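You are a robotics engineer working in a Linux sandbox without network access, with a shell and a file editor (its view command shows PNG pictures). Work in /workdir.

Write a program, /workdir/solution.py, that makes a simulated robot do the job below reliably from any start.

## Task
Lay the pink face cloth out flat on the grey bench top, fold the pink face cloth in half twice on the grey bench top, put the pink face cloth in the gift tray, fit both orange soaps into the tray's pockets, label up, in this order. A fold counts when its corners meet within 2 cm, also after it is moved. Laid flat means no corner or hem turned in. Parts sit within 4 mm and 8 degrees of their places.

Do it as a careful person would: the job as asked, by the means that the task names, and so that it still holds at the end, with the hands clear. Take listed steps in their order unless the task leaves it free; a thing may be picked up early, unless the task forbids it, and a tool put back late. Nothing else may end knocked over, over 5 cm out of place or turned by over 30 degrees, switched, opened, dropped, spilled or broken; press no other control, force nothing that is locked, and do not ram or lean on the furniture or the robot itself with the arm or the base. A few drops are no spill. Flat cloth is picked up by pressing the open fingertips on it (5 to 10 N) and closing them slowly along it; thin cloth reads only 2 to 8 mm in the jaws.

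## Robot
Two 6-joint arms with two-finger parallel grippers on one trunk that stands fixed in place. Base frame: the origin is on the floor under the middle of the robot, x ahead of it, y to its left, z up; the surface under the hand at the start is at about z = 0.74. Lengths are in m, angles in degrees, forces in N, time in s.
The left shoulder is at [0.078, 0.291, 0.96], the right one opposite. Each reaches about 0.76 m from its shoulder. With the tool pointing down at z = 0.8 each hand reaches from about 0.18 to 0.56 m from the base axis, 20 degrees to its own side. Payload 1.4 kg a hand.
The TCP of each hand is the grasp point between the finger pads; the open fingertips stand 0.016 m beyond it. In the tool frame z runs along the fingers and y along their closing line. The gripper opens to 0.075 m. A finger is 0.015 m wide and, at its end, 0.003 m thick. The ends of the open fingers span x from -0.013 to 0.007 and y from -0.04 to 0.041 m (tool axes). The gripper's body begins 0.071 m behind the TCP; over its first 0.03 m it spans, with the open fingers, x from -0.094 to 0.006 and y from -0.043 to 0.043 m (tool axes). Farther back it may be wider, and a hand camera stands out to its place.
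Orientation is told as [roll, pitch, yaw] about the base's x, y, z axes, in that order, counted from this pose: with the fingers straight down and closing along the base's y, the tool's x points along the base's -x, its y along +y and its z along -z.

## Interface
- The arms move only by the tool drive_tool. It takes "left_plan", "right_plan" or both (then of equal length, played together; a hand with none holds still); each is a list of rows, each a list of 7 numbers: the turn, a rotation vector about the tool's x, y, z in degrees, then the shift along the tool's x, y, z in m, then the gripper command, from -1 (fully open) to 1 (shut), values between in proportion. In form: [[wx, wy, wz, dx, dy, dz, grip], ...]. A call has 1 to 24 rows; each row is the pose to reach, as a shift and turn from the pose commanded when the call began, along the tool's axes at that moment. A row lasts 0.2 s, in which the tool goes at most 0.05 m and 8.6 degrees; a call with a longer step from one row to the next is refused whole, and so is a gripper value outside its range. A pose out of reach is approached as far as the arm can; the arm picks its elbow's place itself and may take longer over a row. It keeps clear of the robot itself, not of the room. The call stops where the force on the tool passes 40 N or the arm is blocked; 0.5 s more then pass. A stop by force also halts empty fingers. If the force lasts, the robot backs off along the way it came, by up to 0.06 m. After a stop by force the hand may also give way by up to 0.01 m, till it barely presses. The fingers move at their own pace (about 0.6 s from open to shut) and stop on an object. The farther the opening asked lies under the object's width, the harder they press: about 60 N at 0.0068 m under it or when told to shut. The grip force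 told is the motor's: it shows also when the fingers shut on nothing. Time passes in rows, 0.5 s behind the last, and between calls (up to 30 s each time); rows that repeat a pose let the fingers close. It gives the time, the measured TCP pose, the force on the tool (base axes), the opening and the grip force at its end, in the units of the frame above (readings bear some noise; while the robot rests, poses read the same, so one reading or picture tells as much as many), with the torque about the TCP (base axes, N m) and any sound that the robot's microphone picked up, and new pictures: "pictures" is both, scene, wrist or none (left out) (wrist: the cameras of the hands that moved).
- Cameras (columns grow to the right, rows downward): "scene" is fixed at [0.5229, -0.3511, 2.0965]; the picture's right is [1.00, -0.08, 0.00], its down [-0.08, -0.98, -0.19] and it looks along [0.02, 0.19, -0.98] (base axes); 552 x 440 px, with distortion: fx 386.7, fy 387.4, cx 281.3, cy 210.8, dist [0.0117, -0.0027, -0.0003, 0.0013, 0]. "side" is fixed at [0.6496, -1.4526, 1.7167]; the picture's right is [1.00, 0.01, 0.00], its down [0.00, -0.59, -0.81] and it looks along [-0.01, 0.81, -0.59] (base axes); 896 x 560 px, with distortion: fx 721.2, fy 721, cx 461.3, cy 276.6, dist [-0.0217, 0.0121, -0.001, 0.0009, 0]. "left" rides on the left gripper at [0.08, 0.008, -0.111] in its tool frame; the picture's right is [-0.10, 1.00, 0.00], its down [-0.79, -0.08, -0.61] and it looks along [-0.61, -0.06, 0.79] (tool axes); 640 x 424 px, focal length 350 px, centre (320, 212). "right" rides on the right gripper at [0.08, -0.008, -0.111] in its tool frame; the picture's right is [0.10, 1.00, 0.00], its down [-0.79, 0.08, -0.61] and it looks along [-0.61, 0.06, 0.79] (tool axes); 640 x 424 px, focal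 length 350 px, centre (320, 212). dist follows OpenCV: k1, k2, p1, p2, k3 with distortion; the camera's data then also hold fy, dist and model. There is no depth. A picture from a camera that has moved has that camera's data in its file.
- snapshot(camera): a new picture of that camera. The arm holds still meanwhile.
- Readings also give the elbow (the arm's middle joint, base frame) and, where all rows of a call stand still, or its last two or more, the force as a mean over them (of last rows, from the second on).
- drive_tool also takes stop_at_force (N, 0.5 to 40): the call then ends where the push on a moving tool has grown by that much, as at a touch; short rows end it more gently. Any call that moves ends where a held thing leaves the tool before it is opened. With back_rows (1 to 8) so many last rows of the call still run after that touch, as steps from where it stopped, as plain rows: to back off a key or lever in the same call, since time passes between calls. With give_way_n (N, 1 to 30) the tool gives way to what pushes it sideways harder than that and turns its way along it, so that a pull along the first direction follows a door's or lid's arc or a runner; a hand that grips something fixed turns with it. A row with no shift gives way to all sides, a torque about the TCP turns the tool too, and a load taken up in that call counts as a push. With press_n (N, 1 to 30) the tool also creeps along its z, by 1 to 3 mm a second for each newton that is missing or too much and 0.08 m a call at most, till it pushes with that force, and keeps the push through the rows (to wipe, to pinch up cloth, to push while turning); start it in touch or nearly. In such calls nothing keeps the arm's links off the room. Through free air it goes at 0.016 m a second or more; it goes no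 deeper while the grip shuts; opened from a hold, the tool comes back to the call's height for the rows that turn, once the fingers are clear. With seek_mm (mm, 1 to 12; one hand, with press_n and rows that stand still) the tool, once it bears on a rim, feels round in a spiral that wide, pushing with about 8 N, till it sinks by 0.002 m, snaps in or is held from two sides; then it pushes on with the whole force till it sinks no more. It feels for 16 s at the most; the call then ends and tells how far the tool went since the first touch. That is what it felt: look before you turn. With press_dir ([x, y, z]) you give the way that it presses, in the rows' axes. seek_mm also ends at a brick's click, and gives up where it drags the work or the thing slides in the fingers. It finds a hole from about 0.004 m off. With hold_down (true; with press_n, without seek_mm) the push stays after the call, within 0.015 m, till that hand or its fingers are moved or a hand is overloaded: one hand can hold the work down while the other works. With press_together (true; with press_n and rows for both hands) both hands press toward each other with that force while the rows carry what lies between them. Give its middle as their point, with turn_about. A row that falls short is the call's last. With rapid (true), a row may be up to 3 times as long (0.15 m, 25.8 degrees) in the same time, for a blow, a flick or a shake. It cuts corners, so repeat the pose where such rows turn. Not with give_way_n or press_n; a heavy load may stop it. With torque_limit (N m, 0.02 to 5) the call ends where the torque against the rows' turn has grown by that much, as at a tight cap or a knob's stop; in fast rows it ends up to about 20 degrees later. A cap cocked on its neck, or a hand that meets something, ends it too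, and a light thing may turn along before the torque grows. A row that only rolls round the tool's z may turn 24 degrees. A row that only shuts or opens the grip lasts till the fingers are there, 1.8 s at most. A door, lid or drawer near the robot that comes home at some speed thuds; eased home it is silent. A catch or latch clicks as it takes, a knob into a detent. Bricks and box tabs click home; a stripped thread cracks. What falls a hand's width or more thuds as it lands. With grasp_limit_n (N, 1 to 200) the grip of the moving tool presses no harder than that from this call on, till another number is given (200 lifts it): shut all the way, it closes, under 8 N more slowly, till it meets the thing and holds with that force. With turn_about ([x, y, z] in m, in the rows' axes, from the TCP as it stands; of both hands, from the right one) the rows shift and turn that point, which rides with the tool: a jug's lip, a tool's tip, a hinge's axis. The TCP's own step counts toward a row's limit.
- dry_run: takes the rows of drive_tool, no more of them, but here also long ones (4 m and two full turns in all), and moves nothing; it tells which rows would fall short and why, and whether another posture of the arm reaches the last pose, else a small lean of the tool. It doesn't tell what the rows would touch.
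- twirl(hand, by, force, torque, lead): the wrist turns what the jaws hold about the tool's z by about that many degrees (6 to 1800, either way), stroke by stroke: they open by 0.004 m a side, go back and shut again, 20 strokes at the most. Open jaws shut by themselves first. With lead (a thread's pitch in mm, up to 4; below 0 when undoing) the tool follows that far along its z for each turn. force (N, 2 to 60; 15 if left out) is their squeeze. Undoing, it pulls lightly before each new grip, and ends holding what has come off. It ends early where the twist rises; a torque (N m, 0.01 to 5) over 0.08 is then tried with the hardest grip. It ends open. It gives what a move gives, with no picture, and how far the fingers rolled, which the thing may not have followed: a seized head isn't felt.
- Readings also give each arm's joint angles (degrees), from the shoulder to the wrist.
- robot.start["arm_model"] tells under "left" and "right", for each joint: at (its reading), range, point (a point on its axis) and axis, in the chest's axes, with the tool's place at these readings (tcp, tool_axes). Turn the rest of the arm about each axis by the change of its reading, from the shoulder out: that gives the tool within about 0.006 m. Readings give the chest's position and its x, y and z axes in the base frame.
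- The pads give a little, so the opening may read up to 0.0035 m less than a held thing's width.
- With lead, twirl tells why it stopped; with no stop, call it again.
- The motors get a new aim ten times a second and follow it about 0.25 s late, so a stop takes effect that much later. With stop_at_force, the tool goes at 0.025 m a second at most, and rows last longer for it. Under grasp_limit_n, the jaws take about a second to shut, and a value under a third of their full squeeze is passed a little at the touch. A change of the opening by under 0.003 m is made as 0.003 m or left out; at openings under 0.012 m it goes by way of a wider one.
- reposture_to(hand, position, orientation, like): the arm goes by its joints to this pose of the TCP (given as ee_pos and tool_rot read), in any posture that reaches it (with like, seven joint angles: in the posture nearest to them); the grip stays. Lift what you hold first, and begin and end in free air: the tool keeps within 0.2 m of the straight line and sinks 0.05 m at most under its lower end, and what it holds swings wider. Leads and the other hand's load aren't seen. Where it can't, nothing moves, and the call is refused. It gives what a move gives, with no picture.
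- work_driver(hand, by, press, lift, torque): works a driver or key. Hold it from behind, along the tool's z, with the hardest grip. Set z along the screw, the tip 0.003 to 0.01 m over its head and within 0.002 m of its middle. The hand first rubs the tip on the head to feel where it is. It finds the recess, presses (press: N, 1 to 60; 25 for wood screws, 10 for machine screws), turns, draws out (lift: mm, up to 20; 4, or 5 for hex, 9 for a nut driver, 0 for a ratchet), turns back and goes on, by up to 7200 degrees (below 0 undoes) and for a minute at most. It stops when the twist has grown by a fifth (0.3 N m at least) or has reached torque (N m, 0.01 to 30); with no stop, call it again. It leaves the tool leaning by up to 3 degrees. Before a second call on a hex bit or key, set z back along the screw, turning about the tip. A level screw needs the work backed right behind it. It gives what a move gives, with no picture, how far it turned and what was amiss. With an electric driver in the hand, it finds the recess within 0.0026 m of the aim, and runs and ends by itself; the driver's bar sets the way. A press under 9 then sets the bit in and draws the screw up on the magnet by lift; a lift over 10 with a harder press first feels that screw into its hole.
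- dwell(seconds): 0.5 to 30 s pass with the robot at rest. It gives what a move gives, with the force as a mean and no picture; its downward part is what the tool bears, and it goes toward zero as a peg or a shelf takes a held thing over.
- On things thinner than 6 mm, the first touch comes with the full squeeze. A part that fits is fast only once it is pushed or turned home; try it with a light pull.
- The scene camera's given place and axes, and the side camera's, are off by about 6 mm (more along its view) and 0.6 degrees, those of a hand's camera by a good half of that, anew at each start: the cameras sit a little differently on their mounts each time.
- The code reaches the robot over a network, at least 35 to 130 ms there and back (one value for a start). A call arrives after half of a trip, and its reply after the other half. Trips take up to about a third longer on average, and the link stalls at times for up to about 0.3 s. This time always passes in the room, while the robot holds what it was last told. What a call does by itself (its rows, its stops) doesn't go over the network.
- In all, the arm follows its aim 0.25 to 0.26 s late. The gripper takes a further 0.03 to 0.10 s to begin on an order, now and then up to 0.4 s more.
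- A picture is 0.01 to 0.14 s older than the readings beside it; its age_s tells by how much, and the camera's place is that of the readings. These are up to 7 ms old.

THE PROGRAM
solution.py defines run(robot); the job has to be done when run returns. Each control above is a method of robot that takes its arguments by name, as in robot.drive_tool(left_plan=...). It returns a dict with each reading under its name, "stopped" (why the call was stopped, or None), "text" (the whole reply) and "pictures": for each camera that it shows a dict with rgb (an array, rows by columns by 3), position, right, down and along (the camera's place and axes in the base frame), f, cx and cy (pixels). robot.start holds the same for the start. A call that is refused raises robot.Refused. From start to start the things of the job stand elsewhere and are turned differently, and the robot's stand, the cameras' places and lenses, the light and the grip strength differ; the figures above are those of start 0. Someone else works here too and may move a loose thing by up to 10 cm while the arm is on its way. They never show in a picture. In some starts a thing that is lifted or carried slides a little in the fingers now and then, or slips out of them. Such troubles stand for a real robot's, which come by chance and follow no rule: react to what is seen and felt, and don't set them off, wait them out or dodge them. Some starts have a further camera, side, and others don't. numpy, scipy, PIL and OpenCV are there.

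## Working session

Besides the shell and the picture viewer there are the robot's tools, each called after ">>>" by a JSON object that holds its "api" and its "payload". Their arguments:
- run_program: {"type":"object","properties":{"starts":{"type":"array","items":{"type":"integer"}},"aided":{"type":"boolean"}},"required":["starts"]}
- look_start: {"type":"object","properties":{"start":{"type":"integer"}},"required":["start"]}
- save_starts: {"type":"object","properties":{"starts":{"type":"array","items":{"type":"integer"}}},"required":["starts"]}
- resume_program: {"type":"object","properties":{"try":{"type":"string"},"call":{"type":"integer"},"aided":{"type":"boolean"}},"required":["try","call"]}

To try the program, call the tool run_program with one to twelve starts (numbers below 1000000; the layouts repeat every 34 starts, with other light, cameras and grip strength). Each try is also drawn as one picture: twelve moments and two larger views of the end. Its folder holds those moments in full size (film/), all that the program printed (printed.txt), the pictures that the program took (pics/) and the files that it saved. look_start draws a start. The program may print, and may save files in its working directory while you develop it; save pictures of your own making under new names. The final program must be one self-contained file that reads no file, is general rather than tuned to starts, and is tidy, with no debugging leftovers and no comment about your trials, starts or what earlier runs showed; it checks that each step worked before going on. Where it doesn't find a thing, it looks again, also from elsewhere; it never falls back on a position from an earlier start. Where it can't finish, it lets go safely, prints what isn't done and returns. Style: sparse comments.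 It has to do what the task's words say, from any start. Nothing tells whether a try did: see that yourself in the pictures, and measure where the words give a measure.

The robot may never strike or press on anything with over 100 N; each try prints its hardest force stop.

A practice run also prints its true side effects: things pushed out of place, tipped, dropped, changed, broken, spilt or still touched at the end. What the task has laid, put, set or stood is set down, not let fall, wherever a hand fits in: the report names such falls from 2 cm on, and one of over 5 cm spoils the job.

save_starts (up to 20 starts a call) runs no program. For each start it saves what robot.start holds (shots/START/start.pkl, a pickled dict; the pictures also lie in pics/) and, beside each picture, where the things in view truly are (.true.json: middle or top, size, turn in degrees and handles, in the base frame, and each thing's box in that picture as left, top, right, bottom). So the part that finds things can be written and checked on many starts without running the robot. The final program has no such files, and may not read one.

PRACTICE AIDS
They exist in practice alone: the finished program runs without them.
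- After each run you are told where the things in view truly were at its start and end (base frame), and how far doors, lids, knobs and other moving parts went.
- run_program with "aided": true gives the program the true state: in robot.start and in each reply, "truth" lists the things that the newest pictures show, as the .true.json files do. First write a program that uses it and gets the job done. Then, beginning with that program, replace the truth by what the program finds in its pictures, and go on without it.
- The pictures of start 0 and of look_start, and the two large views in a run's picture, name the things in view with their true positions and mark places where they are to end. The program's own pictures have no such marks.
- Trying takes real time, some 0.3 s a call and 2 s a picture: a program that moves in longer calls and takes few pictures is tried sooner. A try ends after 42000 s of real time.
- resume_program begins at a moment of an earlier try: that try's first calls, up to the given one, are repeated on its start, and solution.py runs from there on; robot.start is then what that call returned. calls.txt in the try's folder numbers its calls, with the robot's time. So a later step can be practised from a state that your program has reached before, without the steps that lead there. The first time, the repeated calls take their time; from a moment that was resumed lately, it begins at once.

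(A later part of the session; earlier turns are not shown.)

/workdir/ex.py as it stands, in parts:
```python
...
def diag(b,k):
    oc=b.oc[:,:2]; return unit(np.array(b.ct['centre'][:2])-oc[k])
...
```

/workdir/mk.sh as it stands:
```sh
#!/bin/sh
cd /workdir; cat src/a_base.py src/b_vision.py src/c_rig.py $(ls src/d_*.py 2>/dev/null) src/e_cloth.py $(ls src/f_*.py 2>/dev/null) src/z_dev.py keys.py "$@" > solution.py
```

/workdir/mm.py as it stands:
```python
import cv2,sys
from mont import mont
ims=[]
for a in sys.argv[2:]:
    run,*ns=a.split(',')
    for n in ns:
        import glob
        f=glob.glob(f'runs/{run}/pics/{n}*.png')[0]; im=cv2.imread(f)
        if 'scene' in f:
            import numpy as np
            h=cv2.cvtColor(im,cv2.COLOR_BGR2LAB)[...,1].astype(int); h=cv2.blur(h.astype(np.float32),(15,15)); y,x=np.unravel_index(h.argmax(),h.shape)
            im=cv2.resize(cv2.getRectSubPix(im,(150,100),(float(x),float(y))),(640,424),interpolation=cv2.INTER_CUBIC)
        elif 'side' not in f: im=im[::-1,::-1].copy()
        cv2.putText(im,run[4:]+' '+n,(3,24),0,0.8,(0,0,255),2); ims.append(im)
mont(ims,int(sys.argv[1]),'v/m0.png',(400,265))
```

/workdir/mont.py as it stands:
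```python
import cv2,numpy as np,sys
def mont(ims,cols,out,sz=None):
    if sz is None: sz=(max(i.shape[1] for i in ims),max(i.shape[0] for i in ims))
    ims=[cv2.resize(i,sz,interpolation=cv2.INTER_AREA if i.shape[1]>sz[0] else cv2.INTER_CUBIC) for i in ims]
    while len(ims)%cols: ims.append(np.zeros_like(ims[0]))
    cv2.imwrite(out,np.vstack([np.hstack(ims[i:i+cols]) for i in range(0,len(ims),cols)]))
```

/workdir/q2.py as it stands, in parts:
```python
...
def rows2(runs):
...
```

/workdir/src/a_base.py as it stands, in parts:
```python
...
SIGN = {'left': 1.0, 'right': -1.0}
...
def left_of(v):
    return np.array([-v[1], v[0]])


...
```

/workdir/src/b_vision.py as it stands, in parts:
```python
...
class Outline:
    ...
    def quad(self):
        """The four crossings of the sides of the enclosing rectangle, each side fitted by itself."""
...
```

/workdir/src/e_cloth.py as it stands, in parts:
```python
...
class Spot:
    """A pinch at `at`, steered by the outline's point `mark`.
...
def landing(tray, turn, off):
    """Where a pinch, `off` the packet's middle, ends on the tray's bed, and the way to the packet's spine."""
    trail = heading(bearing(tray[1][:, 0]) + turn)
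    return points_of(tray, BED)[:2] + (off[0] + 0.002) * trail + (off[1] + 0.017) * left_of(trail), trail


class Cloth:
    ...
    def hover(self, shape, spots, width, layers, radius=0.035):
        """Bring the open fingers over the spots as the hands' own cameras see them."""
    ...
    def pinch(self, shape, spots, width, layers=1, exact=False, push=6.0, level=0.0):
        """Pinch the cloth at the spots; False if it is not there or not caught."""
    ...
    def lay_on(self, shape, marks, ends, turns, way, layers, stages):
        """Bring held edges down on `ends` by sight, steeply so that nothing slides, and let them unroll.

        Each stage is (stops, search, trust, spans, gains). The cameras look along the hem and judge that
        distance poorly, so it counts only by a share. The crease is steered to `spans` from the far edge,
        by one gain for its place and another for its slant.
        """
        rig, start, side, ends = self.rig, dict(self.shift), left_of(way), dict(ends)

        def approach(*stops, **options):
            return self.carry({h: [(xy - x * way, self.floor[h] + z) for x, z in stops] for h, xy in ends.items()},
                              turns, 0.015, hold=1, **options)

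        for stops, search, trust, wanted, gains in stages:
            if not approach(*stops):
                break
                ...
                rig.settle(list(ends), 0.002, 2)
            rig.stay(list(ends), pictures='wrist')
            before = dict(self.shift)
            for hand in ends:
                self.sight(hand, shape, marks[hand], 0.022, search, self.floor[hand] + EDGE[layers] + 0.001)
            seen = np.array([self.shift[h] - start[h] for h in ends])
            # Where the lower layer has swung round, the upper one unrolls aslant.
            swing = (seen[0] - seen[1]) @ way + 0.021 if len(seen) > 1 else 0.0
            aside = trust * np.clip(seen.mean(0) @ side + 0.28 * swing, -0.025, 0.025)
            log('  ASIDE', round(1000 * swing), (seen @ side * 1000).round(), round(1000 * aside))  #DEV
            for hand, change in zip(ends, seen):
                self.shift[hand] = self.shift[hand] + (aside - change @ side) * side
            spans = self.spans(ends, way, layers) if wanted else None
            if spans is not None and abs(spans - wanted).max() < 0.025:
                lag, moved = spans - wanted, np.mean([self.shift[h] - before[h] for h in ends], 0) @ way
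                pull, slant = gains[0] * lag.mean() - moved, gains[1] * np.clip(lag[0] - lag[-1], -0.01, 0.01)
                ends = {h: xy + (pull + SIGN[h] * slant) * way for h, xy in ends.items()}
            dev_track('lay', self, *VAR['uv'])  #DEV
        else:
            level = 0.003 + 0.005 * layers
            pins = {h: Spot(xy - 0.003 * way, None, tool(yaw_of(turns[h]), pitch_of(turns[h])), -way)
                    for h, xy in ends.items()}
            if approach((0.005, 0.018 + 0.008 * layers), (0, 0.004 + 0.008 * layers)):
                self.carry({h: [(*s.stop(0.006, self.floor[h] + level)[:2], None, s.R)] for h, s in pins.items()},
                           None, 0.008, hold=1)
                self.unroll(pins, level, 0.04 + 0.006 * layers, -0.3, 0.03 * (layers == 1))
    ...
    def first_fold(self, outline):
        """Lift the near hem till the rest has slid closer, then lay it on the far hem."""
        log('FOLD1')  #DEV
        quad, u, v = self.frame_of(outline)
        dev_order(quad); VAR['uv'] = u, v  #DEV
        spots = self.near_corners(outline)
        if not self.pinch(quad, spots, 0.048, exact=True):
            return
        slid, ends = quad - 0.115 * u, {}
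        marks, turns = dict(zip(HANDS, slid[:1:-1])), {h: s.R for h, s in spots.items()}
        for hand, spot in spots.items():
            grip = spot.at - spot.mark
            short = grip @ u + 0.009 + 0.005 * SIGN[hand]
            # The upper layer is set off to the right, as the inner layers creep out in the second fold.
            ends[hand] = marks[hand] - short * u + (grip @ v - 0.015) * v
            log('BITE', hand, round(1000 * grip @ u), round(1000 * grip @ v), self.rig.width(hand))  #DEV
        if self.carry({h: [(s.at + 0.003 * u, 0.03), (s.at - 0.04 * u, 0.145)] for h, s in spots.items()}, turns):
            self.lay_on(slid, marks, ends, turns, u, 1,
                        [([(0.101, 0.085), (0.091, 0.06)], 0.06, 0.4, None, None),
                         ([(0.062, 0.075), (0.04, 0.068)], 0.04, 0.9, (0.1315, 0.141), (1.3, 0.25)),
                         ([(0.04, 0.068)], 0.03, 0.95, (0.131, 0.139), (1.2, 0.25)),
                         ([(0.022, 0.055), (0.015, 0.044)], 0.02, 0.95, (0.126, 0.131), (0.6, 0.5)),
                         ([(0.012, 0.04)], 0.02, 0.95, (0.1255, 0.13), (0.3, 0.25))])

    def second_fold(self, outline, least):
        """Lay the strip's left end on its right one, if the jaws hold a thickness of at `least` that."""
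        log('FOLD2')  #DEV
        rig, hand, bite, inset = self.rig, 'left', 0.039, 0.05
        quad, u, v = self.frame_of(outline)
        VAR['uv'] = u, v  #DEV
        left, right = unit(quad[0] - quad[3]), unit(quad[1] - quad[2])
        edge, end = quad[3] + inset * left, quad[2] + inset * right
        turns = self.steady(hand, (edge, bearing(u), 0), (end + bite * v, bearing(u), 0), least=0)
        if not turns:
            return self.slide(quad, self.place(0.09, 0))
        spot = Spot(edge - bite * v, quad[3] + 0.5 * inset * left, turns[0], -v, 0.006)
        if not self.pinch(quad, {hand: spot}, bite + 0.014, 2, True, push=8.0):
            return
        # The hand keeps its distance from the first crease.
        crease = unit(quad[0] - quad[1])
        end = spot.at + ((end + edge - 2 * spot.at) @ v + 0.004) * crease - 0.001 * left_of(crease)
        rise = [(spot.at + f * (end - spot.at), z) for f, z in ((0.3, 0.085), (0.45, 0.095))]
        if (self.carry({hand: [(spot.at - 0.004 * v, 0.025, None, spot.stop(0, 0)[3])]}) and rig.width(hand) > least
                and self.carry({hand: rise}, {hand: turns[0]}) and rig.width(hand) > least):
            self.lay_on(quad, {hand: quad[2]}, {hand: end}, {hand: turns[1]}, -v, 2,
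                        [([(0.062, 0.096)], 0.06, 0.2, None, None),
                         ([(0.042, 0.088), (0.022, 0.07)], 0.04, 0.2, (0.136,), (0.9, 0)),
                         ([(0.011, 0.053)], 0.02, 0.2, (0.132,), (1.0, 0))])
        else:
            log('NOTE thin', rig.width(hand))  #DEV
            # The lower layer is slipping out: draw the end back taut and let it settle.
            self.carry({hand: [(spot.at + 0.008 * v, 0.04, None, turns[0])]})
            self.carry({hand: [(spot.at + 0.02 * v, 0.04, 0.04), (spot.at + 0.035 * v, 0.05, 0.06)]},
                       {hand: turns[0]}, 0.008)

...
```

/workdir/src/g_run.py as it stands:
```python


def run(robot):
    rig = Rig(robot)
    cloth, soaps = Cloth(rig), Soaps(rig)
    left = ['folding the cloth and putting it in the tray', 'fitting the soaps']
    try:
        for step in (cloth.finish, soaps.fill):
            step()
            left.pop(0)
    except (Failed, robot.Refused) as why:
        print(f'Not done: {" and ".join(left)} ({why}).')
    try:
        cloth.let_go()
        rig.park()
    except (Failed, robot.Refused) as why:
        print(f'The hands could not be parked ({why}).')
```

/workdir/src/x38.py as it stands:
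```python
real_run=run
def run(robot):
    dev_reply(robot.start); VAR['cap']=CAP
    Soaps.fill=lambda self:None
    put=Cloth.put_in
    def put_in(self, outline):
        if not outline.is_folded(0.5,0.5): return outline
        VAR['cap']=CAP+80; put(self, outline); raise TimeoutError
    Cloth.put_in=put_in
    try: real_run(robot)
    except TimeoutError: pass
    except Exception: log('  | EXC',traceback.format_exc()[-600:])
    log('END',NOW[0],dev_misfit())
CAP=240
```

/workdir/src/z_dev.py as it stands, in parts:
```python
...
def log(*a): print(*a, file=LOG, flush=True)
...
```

```bash
cd /workdir; grep -A32 "^FOLD2" runs/056_start131/log.txt | cut -c1-175; cat > /tmp/o.py <<'E'
import sys,numpy as np
sys.path.insert(0,'/workdir')
from q2 import *
R=[c for c in rows2(['050','051','053','054','056']) if abs(c['ex'])<10]
st=np.array([c['name'][4:] for c in R]); e=np.array([c['e'] for c in R])
def res(x):
    x=np.array(x,float); return np.array([x[i]-x[st==st[i]].mean() for i in range(len(x))])
print('within',res(e).std(),'all',e.std(),len(R))
V={'held':[ (lambda t:(t[-1,3]+t[-1,6]-t[-1,14]-t[-1,17])/2)(np.array(c['tr'])) for c in R],'seen':[c['aside'][-1][1] for c in R],'side':[c['g'][1] for c in R],'pex':[c['pe'][0] for c in R],'pez':[c['pe'][2] for c in R],'w':[c['w'] for c in R],
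 'gR':[c['f1'][0] for c in R],'gL':[c['f1'][2] for c in R],'o':[c['f1'][1]+c['f1'][3] for c in R],'prot1':[c['rot'][1] for c in R],'prot2':[c['rot'][2] for c in R]}
for k in range(1,6): V[f'ce-{k}']=[c['ce'][-k][0] for c in R]
V['dpitch']=[c['crot'][-3][1]-c['rot'][1] for c in R]; V['dyaw']=[c['crot'][-3][2]-c['rot'][2] for c in R]
for k,x in V.items(): print(k.ljust(7),'sd',np.std(x).round(1),'all r',np.corrcoef(e,x)[0,1].round(2),'slope',np.polyfit(x,e,1)[0].round(2),'| within r',np.corrcoef(res(e),res(x))[0,1].round(2),np.polyfit(res(x),res(e),1)[0].round(2))
E
python3 /tmp/o.py
```

```text
FOLD2
  sight left [-13.   4.] [10.  5.] 0.96
  sight left [-2.  1.] [-3.  9.] 0.94
  touch   t=127 l p=[0.402 0.289 0.762] e=[-1.6  2.2  4.2] rot=[-14.  -0.  -1.] F=[-1. -0.  9.] w=0.0525 ff=0.1
  level left 2.9 -2.1
  touch   t=130 l p=[0.403 0.282 0.76 ] e=[-1.1 -1.5  4.5] rot=[-2.  0. -2.] F=[-1.  1.  9.] w=0.0528 ff=0.1
  sight left [-7.  1.] [-5. 10.] 0.94
  gauge l in=2.8 side=-1.3 level=6.7
  LEVEL l layers=2 bench=0.4 step=4.3 trim=-3.0
  pinch   t=134 l p=[0.403 0.27  0.757] e=[1.1 8.5 3.2] rot=[-18.  -2.  -1.] F=[-0.  3. 13.] w=0.0078 ff=21.4
  carry   t=135 l p=[0.4   0.259 0.774] e=[-2.3  2.2 -3.9] rot=[-18.  -1.  -1.] F=[-0.  1. -4.] w=0.0068 ff=17.1
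  carry   t=137 l p=[0.403 0.172 0.85 ] e=[-2.4 -1.1  0.6] rot=[-1.  0. -2.] F=[-8.  3. -0.] w=0.0068 ff=16.7
  carry   t=138 l p=[0.404 0.135 0.855] e=[-3.1  0.1  1. ] rot=[-0.  1. -2.] F=[-8.  4. -0.] w=0.0068 ff=16.8
  sight left [-11.  12.] [-5. 11.] 0.93
  ASIDE 0 [-10.] -2
TR lay L tip [400, 117, 99] C [443, 118, 115] D [448, 134, 95] sh [-8, 24] | R tip [221, -535, 169] B [460, 10, 16] A [472, 21, 3] sh [6, 20] top 126
  carry   t=141 l p=[0.404 0.108 0.829] e=[-2.6  0.8  1. ] rot=[-0.  0. -2.] F=[-7.  5.  2.] w=0.0068 ff=16.3
  sight left [-8. -2.] [-8. 24.] 0.94
  ASIDE 0 [-10.] -2
  SPAN [np.float64(132.0)] 0
TR lay L tip [401, 90, 73] C [443, 90, 89] D [448, 107, 69] sh [-8, 22] | R tip [221, -535, 169] B [460, 10, 15] A [472, 21, 3] sh [6, 20] top 100
  carry   t=143 l p=[0.403 0.101 0.811] e=[-4.1  1.5  0.1] rot=[-0.  1. -2.] F=[-6.  4.  1.] w=0.0068 ff=16.5
  sight left [-8. -1.] [-8. 22.] 0.95
  ASIDE 0 [-10.] -2
  SPAN [np.float64(131.1)] 0
TR lay L tip [403, 82, 55] C [445, 82, 71] D [450, 98, 50] sh [-8, 22] | R tip [221, -535, 169] B [461, 10, 15] A [472, 21, 3] sh [6, 20] top 84
  carry   t=147 l p=[0.408 0.09  0.779] e=[0.4 0.2 1.9] rot=[-0.  0. -1.] F=[-3.  3.  3.] w=0.0068 ff=16.5
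  carry   t=148 l p=[0.412 0.087 0.775] e=[ 5.3 -2.7  4.4] rot=[-1. -1. -1.] F=[-1.  1.  4.] w=0.0068 ff=16.8
  carry   t=150 l p=[0.403 0.075 0.776] e=[-3.3  2.9 -1.9] rot=[-17.  -0.  -1.] F=[-3.  3.  1.] w=0.0515 ff=0.4
  carry   t=152 l p=[0.404 0.073 0.821] e=[-2.6  1.  -3.6] rot=[-17.  -1.  -1.] F=[-1.  1. -3.] w=0.0515 ff=0.1
LOOK t=157/352 area=0.29 angles=[108, 103, 91, 136, 103] open=0.27 top=0.783 oc=[[0.445, 0.044, 0.763], [0.435, 0.034, 0.759], [0.448, 0.033, 0.751], [0.459, 0.044, 0.743]]
ST fold2 B[-11, 11] C[-11, 24] D[0, 14] max=26 z [3, 11, 19, 23] A [56, -458] top 43 t=157
STOW
within 2.9730953528286803 all 5.020439791054214 58
held    sd 4.9 all r -0.72 slope -0.74 | within r -0.38 -0.44
seen    sd 6.3 all r -0.11 slope -0.08 | within r -0.11 -0.07
side    sd 2.0 all r -0.11 slope -0.28 | within r -0.01 -0.01
pex     sd 1.9 all r 0.05 slope 0.14 | within r -0.17 -0.36
pez     sd 0.6 all r 0.12 slope 0.95 | within r 0.13 1.09
w       sd 0.5 all r 0.23 slope 2.34 | within r 0.21 1.66
gR      sd 4.8 all r -0.03 slope -0.03 | within r 0.1 0.09
gL      sd 8.0 all r -0.02 slope -0.01 | within r 0.14 0.07
o       sd 8.3 all r 0.03 slope 0.02 | within r -0.03 -0.01
prot1   sd 0.7 all r -0.31 slope -2.22 | within r 0.04 0.3
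prot2   sd 3.6 all r -0.07 slope -0.1 | within r 0.12 0.13
ce-1    sd 1.7 all r 0.05 slope 0.15 | within r 0.1 0.23
ce-2    sd 1.4 all r -0.19 slope -0.65 | within r -0.26 -0.68
ce-3    sd 1.8 all r -0.25 slope -0.7 | within r -0.42 -0.83
ce-4    sd 1.4 all r -0.22 slope -0.78 | within r -0.3 -0.76
ce-5    sd 1.8 all r -0.12 slope -0.33 | within r 0.0 0.0
dpitch  sd 0.8 all r 0.4 slope 2.52 | within r 0.28 1.5
dyaw    sd 0.6 all r -0.05 slope -0.42 | within r -0.04 -0.26
```

```bash
cd /workdir; cat > /tmp/o.py <<'E'
import sys,numpy as np
sys.path.insert(0,'/workdir')
sys.argv=['x','053','054','056']
exec(open('/workdir/r28.py').read().split("if __name__")[0])
R=[c for c in R if c['f1'][2]>-20]
f=lambda v:' '.join(f'{int(round(x)):3d}' for x in v)
G=np.array([c['f1'][[0,2]].mean() for c in R]); Dg=np.array([c['f1'][2]-c['f1'][0] for c in R]); o=np.array([c['f1'][[1,3]].mean() for c in R])
V={}
for k in range(4): V[f'ms{k}']=[c['ms'][k] for c in R]; V[f'ds{k}']=[c['ds'][k] for c in R]
V['bite']=[(c['bite'][0][0]+c['bite'][1][0])/2 for c in R]; V['dbite']=[(c['bite'][0][0]-c['bite'][1][0]) for c in R]
V['w']=[(c['bite'][0][2]+c['bite'][1][2])*500 for c in R]; V['dw']=[(c['bite'][0][2]-c['bite'][1][2])*1000 for c in R]
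V['tip-far']=[((c['Lt']-c['D'])[-1,0]+(c['Rt']-c['A'])[-1,0])/2 for c in R]
V['dtip-far']=[((c['Lt']-c['D'])[-1,0]-(c['Rt']-c['A'])[-1,0]) for c in R]
V['tip-far+bite']=np.add(V['tip-far'],V['bite'])
V['corner-far']=[((c['C']-c['D'])[-1,0]+(c['B']-c['A'])[-1,0])/2 for c in R]
V['cz']=[(c['C'][-1,2]+c['B'][-1,2])/2 for c in R]; V['tz']=[(c['Lt'][-1,2]+c['Rt'][-1,2])/2 for c in R]
V['wid']=[(c['C']-c['B'])[-1,1] for c in R]; V['swing']=[c['aside'][-1][0] for c in R]
V['level']=[(c['g'][-1][2]+c['g'][-2][2])/2 for c in R]
V['seen']=[np.mean(c['aside'][-1][1:3]) for c in R]
print(len(R),G.mean().round(1),G.std().round(1),Dg.mean().round(1),Dg.std().round(1),o.mean().round(1),o.std().round(1))
for k,x in V.items(): print(k.ljust(12),f'{np.mean(x):6.1f} sd {np.std(x):4.1f}',*[f'| {n} r {np.corrcoef(y,x)[0,1]:5.2f} b {np.polyfit(x,y,1)[0]:5.2f}' for n,y in (('G',G),('Dg',Dg),('o',o))])
E
python3 /tmp/o.py
```

```text
35 -0.7 4.8 8.7 6.5 -13.4 4.0
ms0           139.0 sd  4.0 | G r  0.51 b  0.60 | Dg r -0.20 b -0.32 | o r  0.24 b  0.24
ds0            -7.3 sd  4.9 | G r  0.12 b  0.12 | Dg r -0.04 b -0.06 | o r  0.04 b  0.04
ms1           136.8 sd  1.6 | G r  0.17 b  0.52 | Dg r -0.42 b -1.71 | o r -0.03 b -0.08
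ds1            -4.4 sd  7.7 | G r  0.29 b  0.18 | Dg r -0.07 b -0.06 | o r  0.27 b  0.14
ms2           129.1 sd  2.0 | G r -0.25 b -0.62 | Dg r -0.39 b -1.30 | o r  0.41 b  0.84
ds2            -2.9 sd  5.0 | G r -0.42 b -0.41 | Dg r -0.23 b -0.30 | o r  0.04 b  0.03
ms3           129.1 sd  2.0 | G r -0.42 b -1.00 | Dg r -0.47 b -1.53 | o r  0.37 b  0.74
ds3            -3.1 sd  4.0 | G r -0.46 b -0.55 | Dg r -0.25 b -0.40 | o r  0.22 b  0.23
bite           36.5 sd  1.5 | G r  0.23 b  0.72 | Dg r  0.04 b  0.19 | o r  0.18 b  0.48
dbite          -1.5 sd  3.2 | G r  0.19 b  0.28 | Dg r -0.01 b -0.03 | o r  0.12 b  0.15
w               4.4 sd  0.4 | G r -0.21 b -2.21 | Dg r  0.12 b  1.70 | o r -0.21 b -1.87
dw             -0.1 sd  1.0 | G r  0.18 b  0.87 | Dg r -0.03 b -0.19 | o r  0.30 b  1.24
tip-far       -50.4 sd  5.6 | G r  0.52 b  0.45 | Dg r -0.11 b -0.13 | o r  0.06 b  0.05
dtip-far       -3.5 sd  6.9 | G r  0.15 b  0.11 | Dg r -0.08 b -0.07 | o r  0.13 b  0.07
tip-far+bite  -13.9 sd  5.5 | G r  0.59 b  0.51 | Dg r -0.10 b -0.12 | o r  0.11 b  0.08
corner-far    -54.4 sd  6.1 | G r  0.45 b  0.35 | Dg r -0.19 b -0.20 | o r  0.14 b  0.09
cz             45.0 sd  3.2 | G r -0.08 b -0.13 | Dg r -0.25 b -0.51 | o r  0.24 b  0.30
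tz             41.4 sd  1.2 | G r  0.06 b  0.24 | Dg r  0.30 b  1.60 | o r -0.14 b -0.46
wid           255.2 sd  4.6 | G r  0.03 b  0.03 | Dg r -0.09 b -0.13 | o r -0.01 b -0.01
swing           1.1 sd  8.3 | G r  0.24 b  0.14 | Dg r  0.20 b  0.16 | o r -0.00 b -0.00
level           2.4 sd  0.3 | G r -0.23 b -3.98 | Dg r  0.32 b  7.46 | o r -0.29 b -4.18
seen            4.0 sd  7.3 | G r  0.09 b  0.06 | Dg r -0.23 b -0.21 | o r  0.31 b  0.17
```

```bash
cd /workdir; cat > /tmp/o.py <<'E'
import sys,numpy as np
sys.path.insert(0,'/workdir')
sys.argv=['x','053','054','056']
exec(open('/workdir/r28.py').read().split("if __name__")[0])
R=[c for c in R if c['f1'][2]>-20 and len(c['tr'])==5]
f=lambda v:' '.join(f'{int(round(x)):3d}' for x in v)
G=np.array([c['f1'][[0,2]].mean() for c in R]); Dg=np.array([c['f1'][2]-c['f1'][0] for c in R]); o=np.array([c['f1'][[1,3]].mean() for c in R])
T=np.array([136.25,135,128.5,127.75]); gain=np.array([1.3,1.2,.6,.3]); TD=np.array([-9.5,-8,-5,-4.5]); gd=np.array([.25,.25,.5,.25])
for c in R:
    t=np.array(c['tr']); c['shL'],c['shR']=t[:,9],t[:,20]; m=np.diff((c['shL']+c['shR'])/2)
    c['lag']=(gain*(c['ms']-T)); c['mv']=m; c['pull']=c['lag'].sum()-m.sum(); c['sl']=(gd*np.clip(c['ds']-TD,-10,10)).sum()
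    c['rd']=((c['Lt'][:,0]-c['shL'])+(c['Rt'][:,0]-c['shR']))/2
    c['true']=((c['Lt']-c['D'])[-1,0]+(c['Rt']-c['A'])[-1,0])/2+(c['bite'][0][0]+c['bite'][1][0])/2
    c['dtrue']=((c['Lt']-c['D'])[-1,0]-(c['Rt']-c['A'])[-1,0])+(c['bite'][0][0]-c['bite'][1][0])
def fit(name,y,*keys):
    X=np.c_[np.ones(len(R)),np.array([[k(c) for k in keys] for c in R])]; X[:,1:]-=X[:,1:].mean(0); b=np.linalg.lstsq(X,y,rcond=None)[0]; r=y-X@b; s=np.sqrt((r**2).sum()/(len(R)-len(b)))
    print(name.ljust(22),b.round(2).tolist(),(np.sqrt(np.diag(np.linalg.inv(X.T@X)))*s).round(2).tolist()[1:],'res',s.round(1),'of',y.std().round(1))
print(len(R),'pull',np.mean([c['pull'] for c in R]).round(1),np.std([c['pull'] for c in R]).round(1),'lag',np.mean([c['lag'] for c in R],0).round(1),'mv',np.mean([c['mv'] for c in R],0).round(1),np.std([c['mv'] for c in R],0).round(1))
fit('pull',G,lambda c:c['pull'])
fit('pull ms3',G,lambda c:c['pull'],lambda c:c['ms'][3])
fit('pull ms23',G,lambda c:c['pull'],lambda c:c['ms'][2:].mean())
fit('true ms23',G,lambda c:c['true'],lambda c:c['ms'][2:].mean())
fit('lag mv ms23',G,lambda c:c['lag'].sum(),lambda c:c['mv'].sum(),lambda c:c['ms'][2:].mean())
fit('ms0 ms1 ms2 ms3',G,*[lambda c,k=k:c['ms'][k] for k in range(4)])
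fit('ms0 ms23 ds23',G,lambda c:c['ms'][0],lambda c:c['ms'][2:].mean(),lambda c:c['ds'][2:].mean())
fit('pull ms23 ds23',G,lambda c:c['pull'],lambda c:c['ms'][2:].mean(),lambda c:c['ds'][2:].mean())
fit('pull spanL spanR',G,lambda c:c['pull'],lambda c:np.array(c['span'])[2:,0].mean(),lambda c:np.array(c['span'])[2:,1].mean())
gL=G+Dg/2; gR=G-Dg/2
for n,y in(('gL',gL),('gR',gR)): fit(n+' pull sl L R',y,lambda c:c['pull'],lambda c:c['sl'],lambda c:np.array(c['span'])[2:,0].mean(),lambda c:np.array(c['span'])[2:,1].mean())
fit('Dg dtrue',Dg,lambda c:c['dtrue'],lambda c:c['ms'][2:].mean(),lambda c:c['ds'][2:].mean())
E
python3 /tmp/o.py
```

```text
35 pull 6.4 5.8 lag [3.6 2.2 0.4 0.4] mv [ 0.1 -0.2 -0.2  0.4] [1.8 0.8 1.2 0.7]
pull                   [-0.71, 0.37] [0.13] res 4.4 of 4.8
pull ms3               [-0.71, 0.5, -1.39] [0.1, 0.3] res 3.5 of 4.8
pull ms23              [-0.71, 0.5, -1.32] [0.11, 0.34] res 3.7 of 4.8
true ms23              [-0.71, 0.5, -0.78] [0.11, 0.33] res 3.7 of 4.8
lag mv ms23            [-0.71, 0.5, -0.28, -1.47] [0.11, 0.31, 0.4] res 3.7 of 4.8
ms0 ms1 ms2 ms3        [-0.71, 0.73, 0.04, 0.87, -2.11] [0.16, 0.41, 0.66, 0.63] res 3.3 of 4.8
ms0 ms23 ds23          [-0.71, 0.73, -1.18, -0.08] [0.17, 0.4, 0.18] res 3.5 of 4.8
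pull ms23 ds23         [-0.71, 0.46, -0.99, -0.28] [0.11, 0.38, 0.16] res 3.6 of 4.8
pull spanL spanR       [-0.71, 0.46, -0.78, -0.21] [0.11, 0.18, 0.31] res 3.6 of 4.8
gL pull sl L R         [3.66, 0.04, 1.42, -2.56, 1.4] [0.19, 0.52, 0.57, 0.79] res 4.8 of 6.4
gR pull sl L R         [-5.09, 0.43, 0.57, -0.98, 0.74] [0.16, 0.42, 0.46, 0.64] res 3.9 of 5.0
Dg dtrue               [8.74, -0.01, -1.43, -0.07] [0.18, 0.62, 0.31] res 6.2 of 6.5
```

```bash
cd /workdir; cat >> /tmp/o.py <<'E'
print()
sp=lambda c,k,h:c['span'][k][h]
fit('gL',gL,lambda c:c['pull']+c['sl'],lambda c:sp(c,3,0),lambda c:sp(c,3,1))
fit('gR',gR,lambda c:c['pull']-c['sl'],lambda c:sp(c,3,1),lambda c:sp(c,3,0))
fit('gL',gL,lambda c:c['pull'],lambda c:c['sl'],lambda c:sp(c,3,0),lambda c:sp(c,3,1))
fit('gR',gR,lambda c:c['pull'],lambda c:c['sl'],lambda c:sp(c,3,0),lambda c:sp(c,3,1))
fit('gL',gL,lambda c:c['pull'],lambda c:sp(c,3,0))
fit('gR',gR,lambda c:c['pull'],lambda c:sp(c,3,0))
fit('gR',gR,lambda c:c['pull'],lambda c:sp(c,3,1))
fit('Dg',Dg,lambda c:c['sl'],lambda c:c['ds'][3])
fit('Dg',Dg,lambda c:c['sl'],lambda c:c['ds'][3],lambda c:c['ms'][3],lambda c:c['pull'])
print('spans',np.mean([c['span'][3] for c in R],0),np.std([c['span'][3] for c in R],0),'sl',np.mean([c['sl'] for c in R]),np.std([c['sl'] for c in R]))
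S=[c for c in R if not c['name'].startswith('053')]
for c in S: print(c['name'],'o',f(c['f1'][[1,3]]),'sw',f([c['aside'][-1][0]]),'ds',f(c['ds']),'sl',f([c['sl']]),'seen',f(c['aside'][-1][1:3]),'oh',f(c['oheld'][-1:]),'g',f(c['f1'][[0,2]]))
R=S; o=np.array([c['f1'][[1,3]].mean() for c in R])
fit('o',o,lambda c:c['aside'][-1][0],lambda c:c['sl'])
fit('o',o,lambda c:c['ds'][0],lambda c:c['ms'][3])
fit('o',o,lambda c:np.mean(c['aside'][-1][1:3]),lambda c:c['ds'][3])
E
python3 /tmp/o.py | tail -38
```

```text
gL                     [3.66, 0.32, -1.55, -0.27] [0.12, 0.29, 0.39] res 4.9 of 6.4
gR                     [-5.09, 0.55, -0.59, 0.2] [0.16, 0.45, 0.26] res 4.3 of 5.0
gL                     [3.66, 0.21, 0.63, -1.87, 0.11] [0.18, 0.36, 0.46, 0.58] res 4.9 of 6.4
gR                     [-5.09, 0.54, 0.1, -0.53, -0.02] [0.15, 0.3, 0.38, 0.48] res 4.0 of 5.0
gL                     [3.66, 0.29, -1.19] [0.15, 0.26] res 5.1 of 6.4
gR                     [-5.09, 0.55, -0.42] [0.11, 0.2] res 3.9 of 5.0
gR                     [-5.09, 0.54, -0.11] [0.13, 0.36] res 4.2 of 5.0
Dg                     [8.74, 0.01, -0.42] [0.42, 0.52] res 6.6 of 6.5
Dg                     [8.74, 0.53, -0.74, -1.22, -0.34] [0.44, 0.56, 0.6, 0.21] res 5.9 of 6.5
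spans [127.5 130.6] [3.4 2.1] sl 2.483571428571428 4.9292202471484226
054_108 o -15 -14 sw  -6 ds -10 -11  -1   1 sl   2 seen  12  -4 oh -15 g  -9   0
054_110 o -10 -16 sw  -6 ds  -1  -3   3   4 sl  10 seen  17   8 oh -15 g  -7   2
054_113 o -15 -14 sw   7 ds  -6  -8  -1   0 sl   4 seen  -1  -3 oh -12 g -16  -2
054_122 o  -4 -11 sw   3 ds  -3   7   3   3 sl  10 seen  15  14 oh -16 g  -3   0
054_129 o -14 -14 sw   5 ds  -6  -1  -4  -2 sl   4 seen   6   1 oh -12 g  -1   2
054_131 o -14 -18 sw   2 ds -12 -15  -3  -3 sl  -1 seen   0  -9 oh -18 g -15  -4
054_137 o  -7 -14 sw   3 ds  -8 -10  -8  -7 sl  -3 seen  -1  -8 oh -14 g   3   4
054_138 o -11 -16 sw  12 ds  -6  -2  -6  -7 sl   1 seen   3   2 oh -16 g  -1   6
054_140 o  -8 -14 sw   8 ds  -3   7  -2  -3 sl   6 seen  13   4 oh  -8 g  -7   5
054_205 o  -7 -14 sw  14 ds  -6  -4  -5  -6 sl   2 seen   4   1 oh -11 g   3  11
054_206 o -18 -25 sw   7 ds -11 -11 -15  -9 sl  -7 seen  -3  -6 oh -20 g  -5  23
054_214 o -17 -20 sw  -1 ds  -7 -12   1  -9 sl   2 seen   2   0 oh -14 g  -4   9
056_108 o -10 -13 sw  -6 ds   2  -3   1   2 sl   9 seen   4 -10 oh  -8 g  -8  -4
056_110 o -16 -17 sw  -2 ds  -4  -9   5   2 sl   8 seen   3  -7 oh -14 g  -7  -4
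056_113 o -16 -16 sw  -8 ds  -5  -7  -1  -1 sl   4 seen  12   8 oh -23 g -11   1
056_122 o  -2  -9 sw  13 ds   3   9   5   3 sl  12 seen  10   9 oh -10 g   1   4
056_129 o  -6 -11 sw  -4 ds  -1   6   2   2 sl  10 seen  21  15 oh -13 g   1   7
056_131 o -12 -13 sw   5 ds -10 -12   2   2 sl   4 seen   4  -4 oh -14 g -12  -9
056_137 o -11 -16 sw   4 ds  -3  11   2   0 sl   8 seen  14   2 oh -12 g  -6  10
056_138 o -18 -18 sw  17 ds  -6  -6  -5  -4 sl   1 seen  -7  -7 oh -12 g  -9   8
056_140 o -14 -12 sw  -1 ds -10  -8  -6  -6 sl  -1 seen  11   5 oh -16 g   1   6
056_205 o  -3 -13 sw  10 ds  -5  -4  -3   0 sl   4 seen  10  -4 oh  -5 g   0  -1
056_206 o -13 -11 sw   7 ds -10  -8  -4  -5 sl   0 seen   4   3 oh -20 g  -9  -5
056_214 o  -9 -12 sw  -1 ds -16 -14  -9  -8 sl  -6 seen   0  -2 oh -13 g   1   5
o                      [-12.94, 0.1, 0.38] [0.1, 0.14] res 3.3 of 3.7
o                      [-12.94, 0.29, 0.35] [0.18, 0.42] res 3.5 of 3.7
o                      [-12.94, 0.24, 0.2] [0.11, 0.18] res 3.2 of 3.7
```

```bash
cd /workdir; grep -A32 "^FOLD2" runs/056_start206/log.txt | cut -c1-165 | grep -v "^  carry"; grep "^ST fold1" runs/056_start206/log.txt; python3 - <<'E'
import sys; sys.path.insert(0,'/workdir')
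from q2 import *
R=[c for c in rows2(['050','051','053','054','056'])]
S=np.array([c['span'] for c in R if len(c['span'])==2]); print(S.mean(0),S.std(0))
ex=np.array([c['ex'] for c in R]); print('ex',np.median(ex),np.sort(ex)[[0,1,2,3,-3,-2,-1]], ex[abs(ex)<10].std())
E
ls runs/056_start206/pics | grep png | tr '\n' ' ' | cut -c400-
```

```text
FOLD2
  sight left [-8.  5.] [ 17. -13.] 0.98
  sight left [-3.  2.] [ 9. -8.] 0.98
  touch   t=151 l p=[0.407 0.277 0.76 ] e=[-1.5  2.9 -2.7] rot=[-14.   0.   1.] F=[-2. -1.  6.] w=0.0529 ff=0.1
  level left -4.1 -4.1
  touch   t=155 l p=[0.411 0.269 0.759] e=[ 1.5 -2.2  5.6] rot=[-1. -0.  1.] F=[-1.  1. 10.] w=0.0529 ff=0.1
  sight left [ 1. -1.] [ 6. -6.] 0.96
  gauge l in=1.1 side=1.4 level=7.4
  LEVEL l layers=2 bench=-1.6 step=4.9 trim=-2.2
  pinch   t=158 l p=[0.41  0.259 0.756] e=[-0.8 10.6  4.3] rot=[-17.   0.   1.] F=[ 1.  4. 14.] w=0.0071 ff=46.1
  sight left [-1. -7.] [ 6. -7.] 0.95
  ASIDE 0 [-1.] 0
TR lay L tip [414, 92, 97] C [456, 100, 127] D [462, 126, 103] sh [6, -14] | R tip [198, -535, 170] B [471, 1, 16] A [480, 11, 3] sh [9, -7] top 127
  sight left [-2.  1.] [  6. -14.] 0.98
  ASIDE 0 [-2.] 0
  SPAN [np.float64(125.7)] 0
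TR lay L tip [416, 43, 70] C [458, 53, 100] D [465, 79, 75] sh [6, -13] | R tip [197, -535, 170] B [471, 1, 16] A [480, 11, 3] sh [9, -7] top 100
  sight left [-2.  4.] [  6. -13.] 0.98
  ASIDE 0 [-2.] 0
  SPAN [np.float64(125.2)] 0
TR lay L tip [416, 49, 53] C [457, 55, 84] D [466, 81, 58] sh [6, -9] | R tip [197, -534, 170] B [471, 1, 15] A [480, 11, 3] sh [9, -7] top 84
LOOK t=183/405 area=0.29 angles=[105, 92, 99, 112] open=0.29 top=0.777 oc=[[0.486, 0.001, 0.761], [0.476, -0.018, 0.745], [0.474, 0.007, 0.747], [0.482, 0.017, 0.743
ST fold2 B[-10, 8] C[-35, 7] D[-16, -4] max=36 z [3, 7, 5, 21] A [9, -482] top 37 t=183
STOW
ST fold1 B-A[-9, -13] C-D[-5, -11] z [3, 16, 8, 3] A [480, 29] D [460, 289] top 24 t=142
[135.56833333 133.865     ] [2.58595512 2.04766737]
ex 1.5 [-20.5  -8.5  -4.   -3.    6.5   7.5  18. ] 2.905735134287054
t.png 103_left.png 103_right.png 117_scene.png 119_left.png 123_left.png 129_left.png 138_left.png 141_left.png 147_left.png 160_scene.png 162_right.png 164_right.png 169_right.png 174_right.png 177_right.png 182_scene.png 187_right.png 192_right.png 197_scene.png 
```

```bash
cd /workdir; ls runs/056_start131/pics | grep png | tr '\n' ' ' | cut -c330-; python3 mm.py 4 056_start206,129,138,147,160 056_start131,$(ls runs/056_start131/pics | grep png | grep left | tail -4 | cut -c1-3 | sed -n '1p;2p;4p' | tr '\n' ',')$(ls runs/056_start131/pics | grep scene.png | tail -3 | head -1 | cut -c1-3)
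```

```text
ight.png 083_left.png 083_right.png 089_left.png 089_right.png 103_scene.png 105_left.png 108_left.png 114_left.png 123_left.png 127_left.png 131_left.png 144_scene.png 146_right.png 148_right.png 154_right.png 160_right.png 162_right.png 168_scene.png 173_right.png 179_right.png 183_scene.png 
```

View /workdir/v/m0.png

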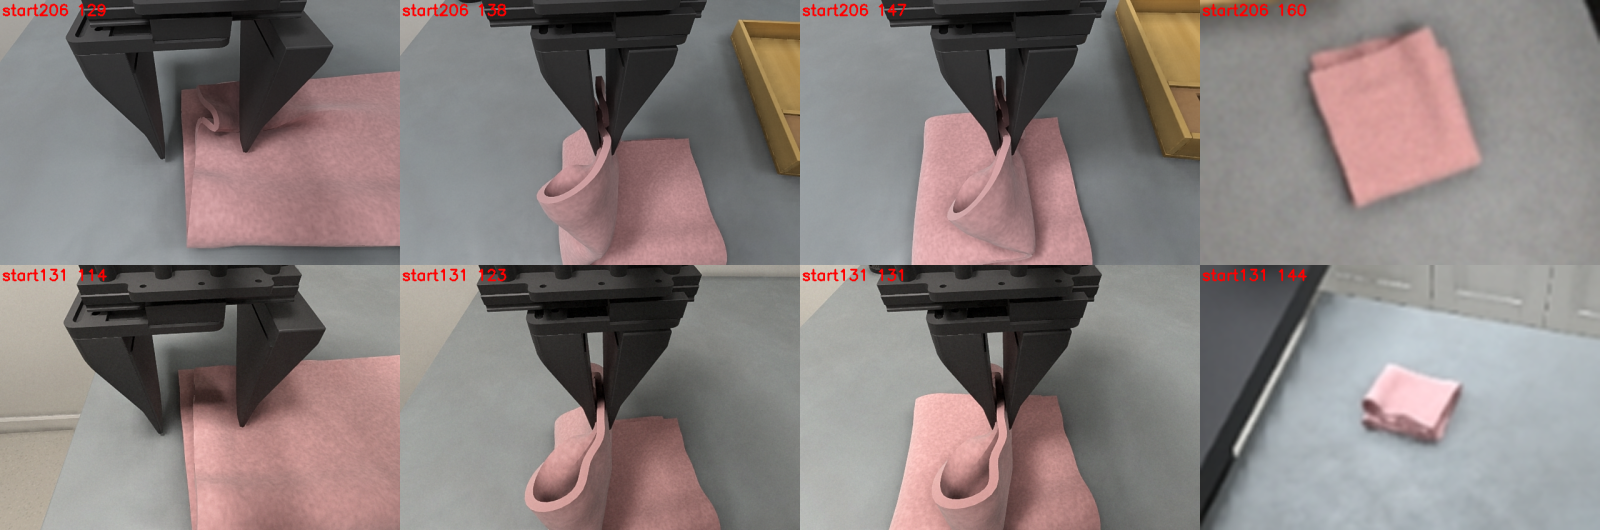

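```bash
cd /workdir; cp src/e_cloth.py v/e_cloth_056.py; python3 - <<'E'
s=open('src/e_cloth.py').read()
def rep(a,b):
    global s
    assert s.count(a)==1,a
    s=s.replace(a,b)
rep("(off[0] + 0.002) * trail + (off[1] + 0.017) * left_of(trail), trail","off[0] * trail + (off[1] + 0.003) * left_of(trail), trail")
rep("0.28 * swing","0.22 * swing")
rep("""        distance poorly, so it counts only by a share. The crease is steered to `spans` from the far edge,
        by one gain for its place and another for its slant.
""","""        distance poorly, so it counts only by a share. The crease is steered to `spans` from the far edge.
        The gains are for its place, for its slant, and for taking back what earlier stages have pulled.
""")
rep("rig, start, side, ends = self.rig, dict(self.shift), left_of(way), dict(ends)","rig, start, side, ends, pulled = self.rig, dict(self.shift), left_of(way), dict(ends), 0.0")
rep("""                pull, slant = gains[0] * lag.mean() - moved, gains[1] * np.clip(lag[0] - lag[-1], -0.01, 0.01)
                ends = {h: xy + (pull + SIGN[h] * slant) * way for h, xy in ends.items()}
""","""                pull = gains[0] * lag.mean() - moved - gains[2] * pulled
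                slant, pulled = gains[1] * np.clip(lag[0] - lag[-1], -0.01, 0.01), pulled + pull
                ends = {h: xy + (pull + SIGN[h] * slant) * way - 0.3 * slant * side for h, xy in ends.items()}
""")
rep("short = grip @ u + 0.009 + 0.005 * SIGN[hand]","short = grip @ u + 0.005 + 0.005 * SIGN[hand]")
rep("(grip @ v - 0.015) * v","(grip @ v - 0.0155) * v")
rep("(0.1315, 0.141), (1.3, 0.25))","(0.1295, 0.139), (1.3, 0.25, 0))")
rep("(0.131, 0.139), (1.2, 0.25))","(0.129, 0.137), (1.2, 0.25, 0))")
rep("(0.126, 0.131), (0.6, 0.5))","(0.124, 0.129), (0.6, 0.5, 0))")
rep("(0.1255, 0.13), (0.3, 0.25))","(0.1235, 0.128), (1.3, 0.25, 0.42))")
rep("(0.136,), (0.9, 0))","(0.136,), (0.9, 0, 0))")
rep("(0.132,), (1.0, 0))","(0.132,), (1.0, 0, 0))")
rep('''    def second_fold(self''','''    def drift(self, quad, u, v, R):
        """How much farther ahead the left hand finds the first crease at its right end than at its left one."""
        ahead = []
        for corner, inward in ((quad[1], v), (quad[0], -v)):
            spot = Spot(corner + 0.04 * inward + 0.035 * u, corner + 0.035 * inward, R)
            if not self.hover(quad, {'left': spot}, 0.053, 4, 0.03):
                return 0.0
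            ahead.append(self.shift['left'] @ u)
        log('DRIFT', round(1000 * (ahead[0] - ahead[1]), 1))  #DEV
        return np.clip(ahead[0] - ahead[1], -0.012, 0.012)

    def second_fold(self''')
rep("""        if not self.pinch(quad, {hand: spot}, bite + 0.014, 2, True, push=8.0):""","""        drift = self.drift(quad, u, v, turns[0])
        if not self.pinch(quad, {hand: spot}, bite + 0.014, 2, True, push=8.0):""")
rep("+ 0.004) * crease - 0.001 * left_of(crease)","+ 0.004) * crease + (0.85 * drift + 0.001) * u")
open('src/e_cloth.py','w').write(s)
E
grep -n "crease = unit" -A2 src/e_cloth.py; python3 -c "
import numpy as np
u=np.array([1,0]);v=np.array([0,1]);crease=v;print('-left_of(crease)=',-np.array([-crease[1],crease[0]]))"
./mk.sh src/g_run.py src/x38.py; W=0.0104 SEQ="[0,1,2,3,4,4,6]" python3 fake.py 4 | tail -3; grep EXC -A12 log.txt; grep -c DRIFT log.txt; ls runs | grep -E "^04[0-9]_|^050" | sed 's/.*start//' | sort -n | uniq -c | awk '{printf "%s(%s) ",$2,$1}'
```

```text
590:        crease = unit(quad[0] - quad[1])
591-        end = spot.at + ((end + edge - 2 * spot.at) @ v + 0.004) * crease + (0.85 * drift + 0.001) * u
592-        rise = [(spot.at + f * (end - spot.at), z) for f, z in ((0.3, 0.085), (0.45, 0.095))]
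-left_of(crease)= [1 0]
4 249.39999999999984
1
0(1) 1(2) 2(2) 3(1) 4(2) 5(2) 6(1) 7(1) 9(2) 10(2) 11(1) 12(1) 13(1) 14(1) 16(1) 17(1) 19(2) 20(1) 21(1) 22(1) 23(1) 26(1) 29(2) 36(1) 38(1) 39(1) 44(1) 53(1) 63(1) 68(1) 69(1) 71(1) 75(1) 77(1) 80(1) 82(1) 83(1) 84(1) 92(1) 94(1) 99(1) 104(1) 106(1) 107(1) 108(1) 110(1) 112(1) 113(1) 115(1) 119(1) 121(1) 122(1) 123(1) 124(1) 125(2) 126(1) 127(1) 128(2) 129(1) 130(1) 131(2) 132(1) 133(1) 134(1) 135(1) 137(1) 138(1) 139(1) 140(1) 204(1) 205(2) 206(2) 207(2) 208(1) 209(1) 210(1) 211(1) 212(1) 213(2) 214(2) 215(1) 
```

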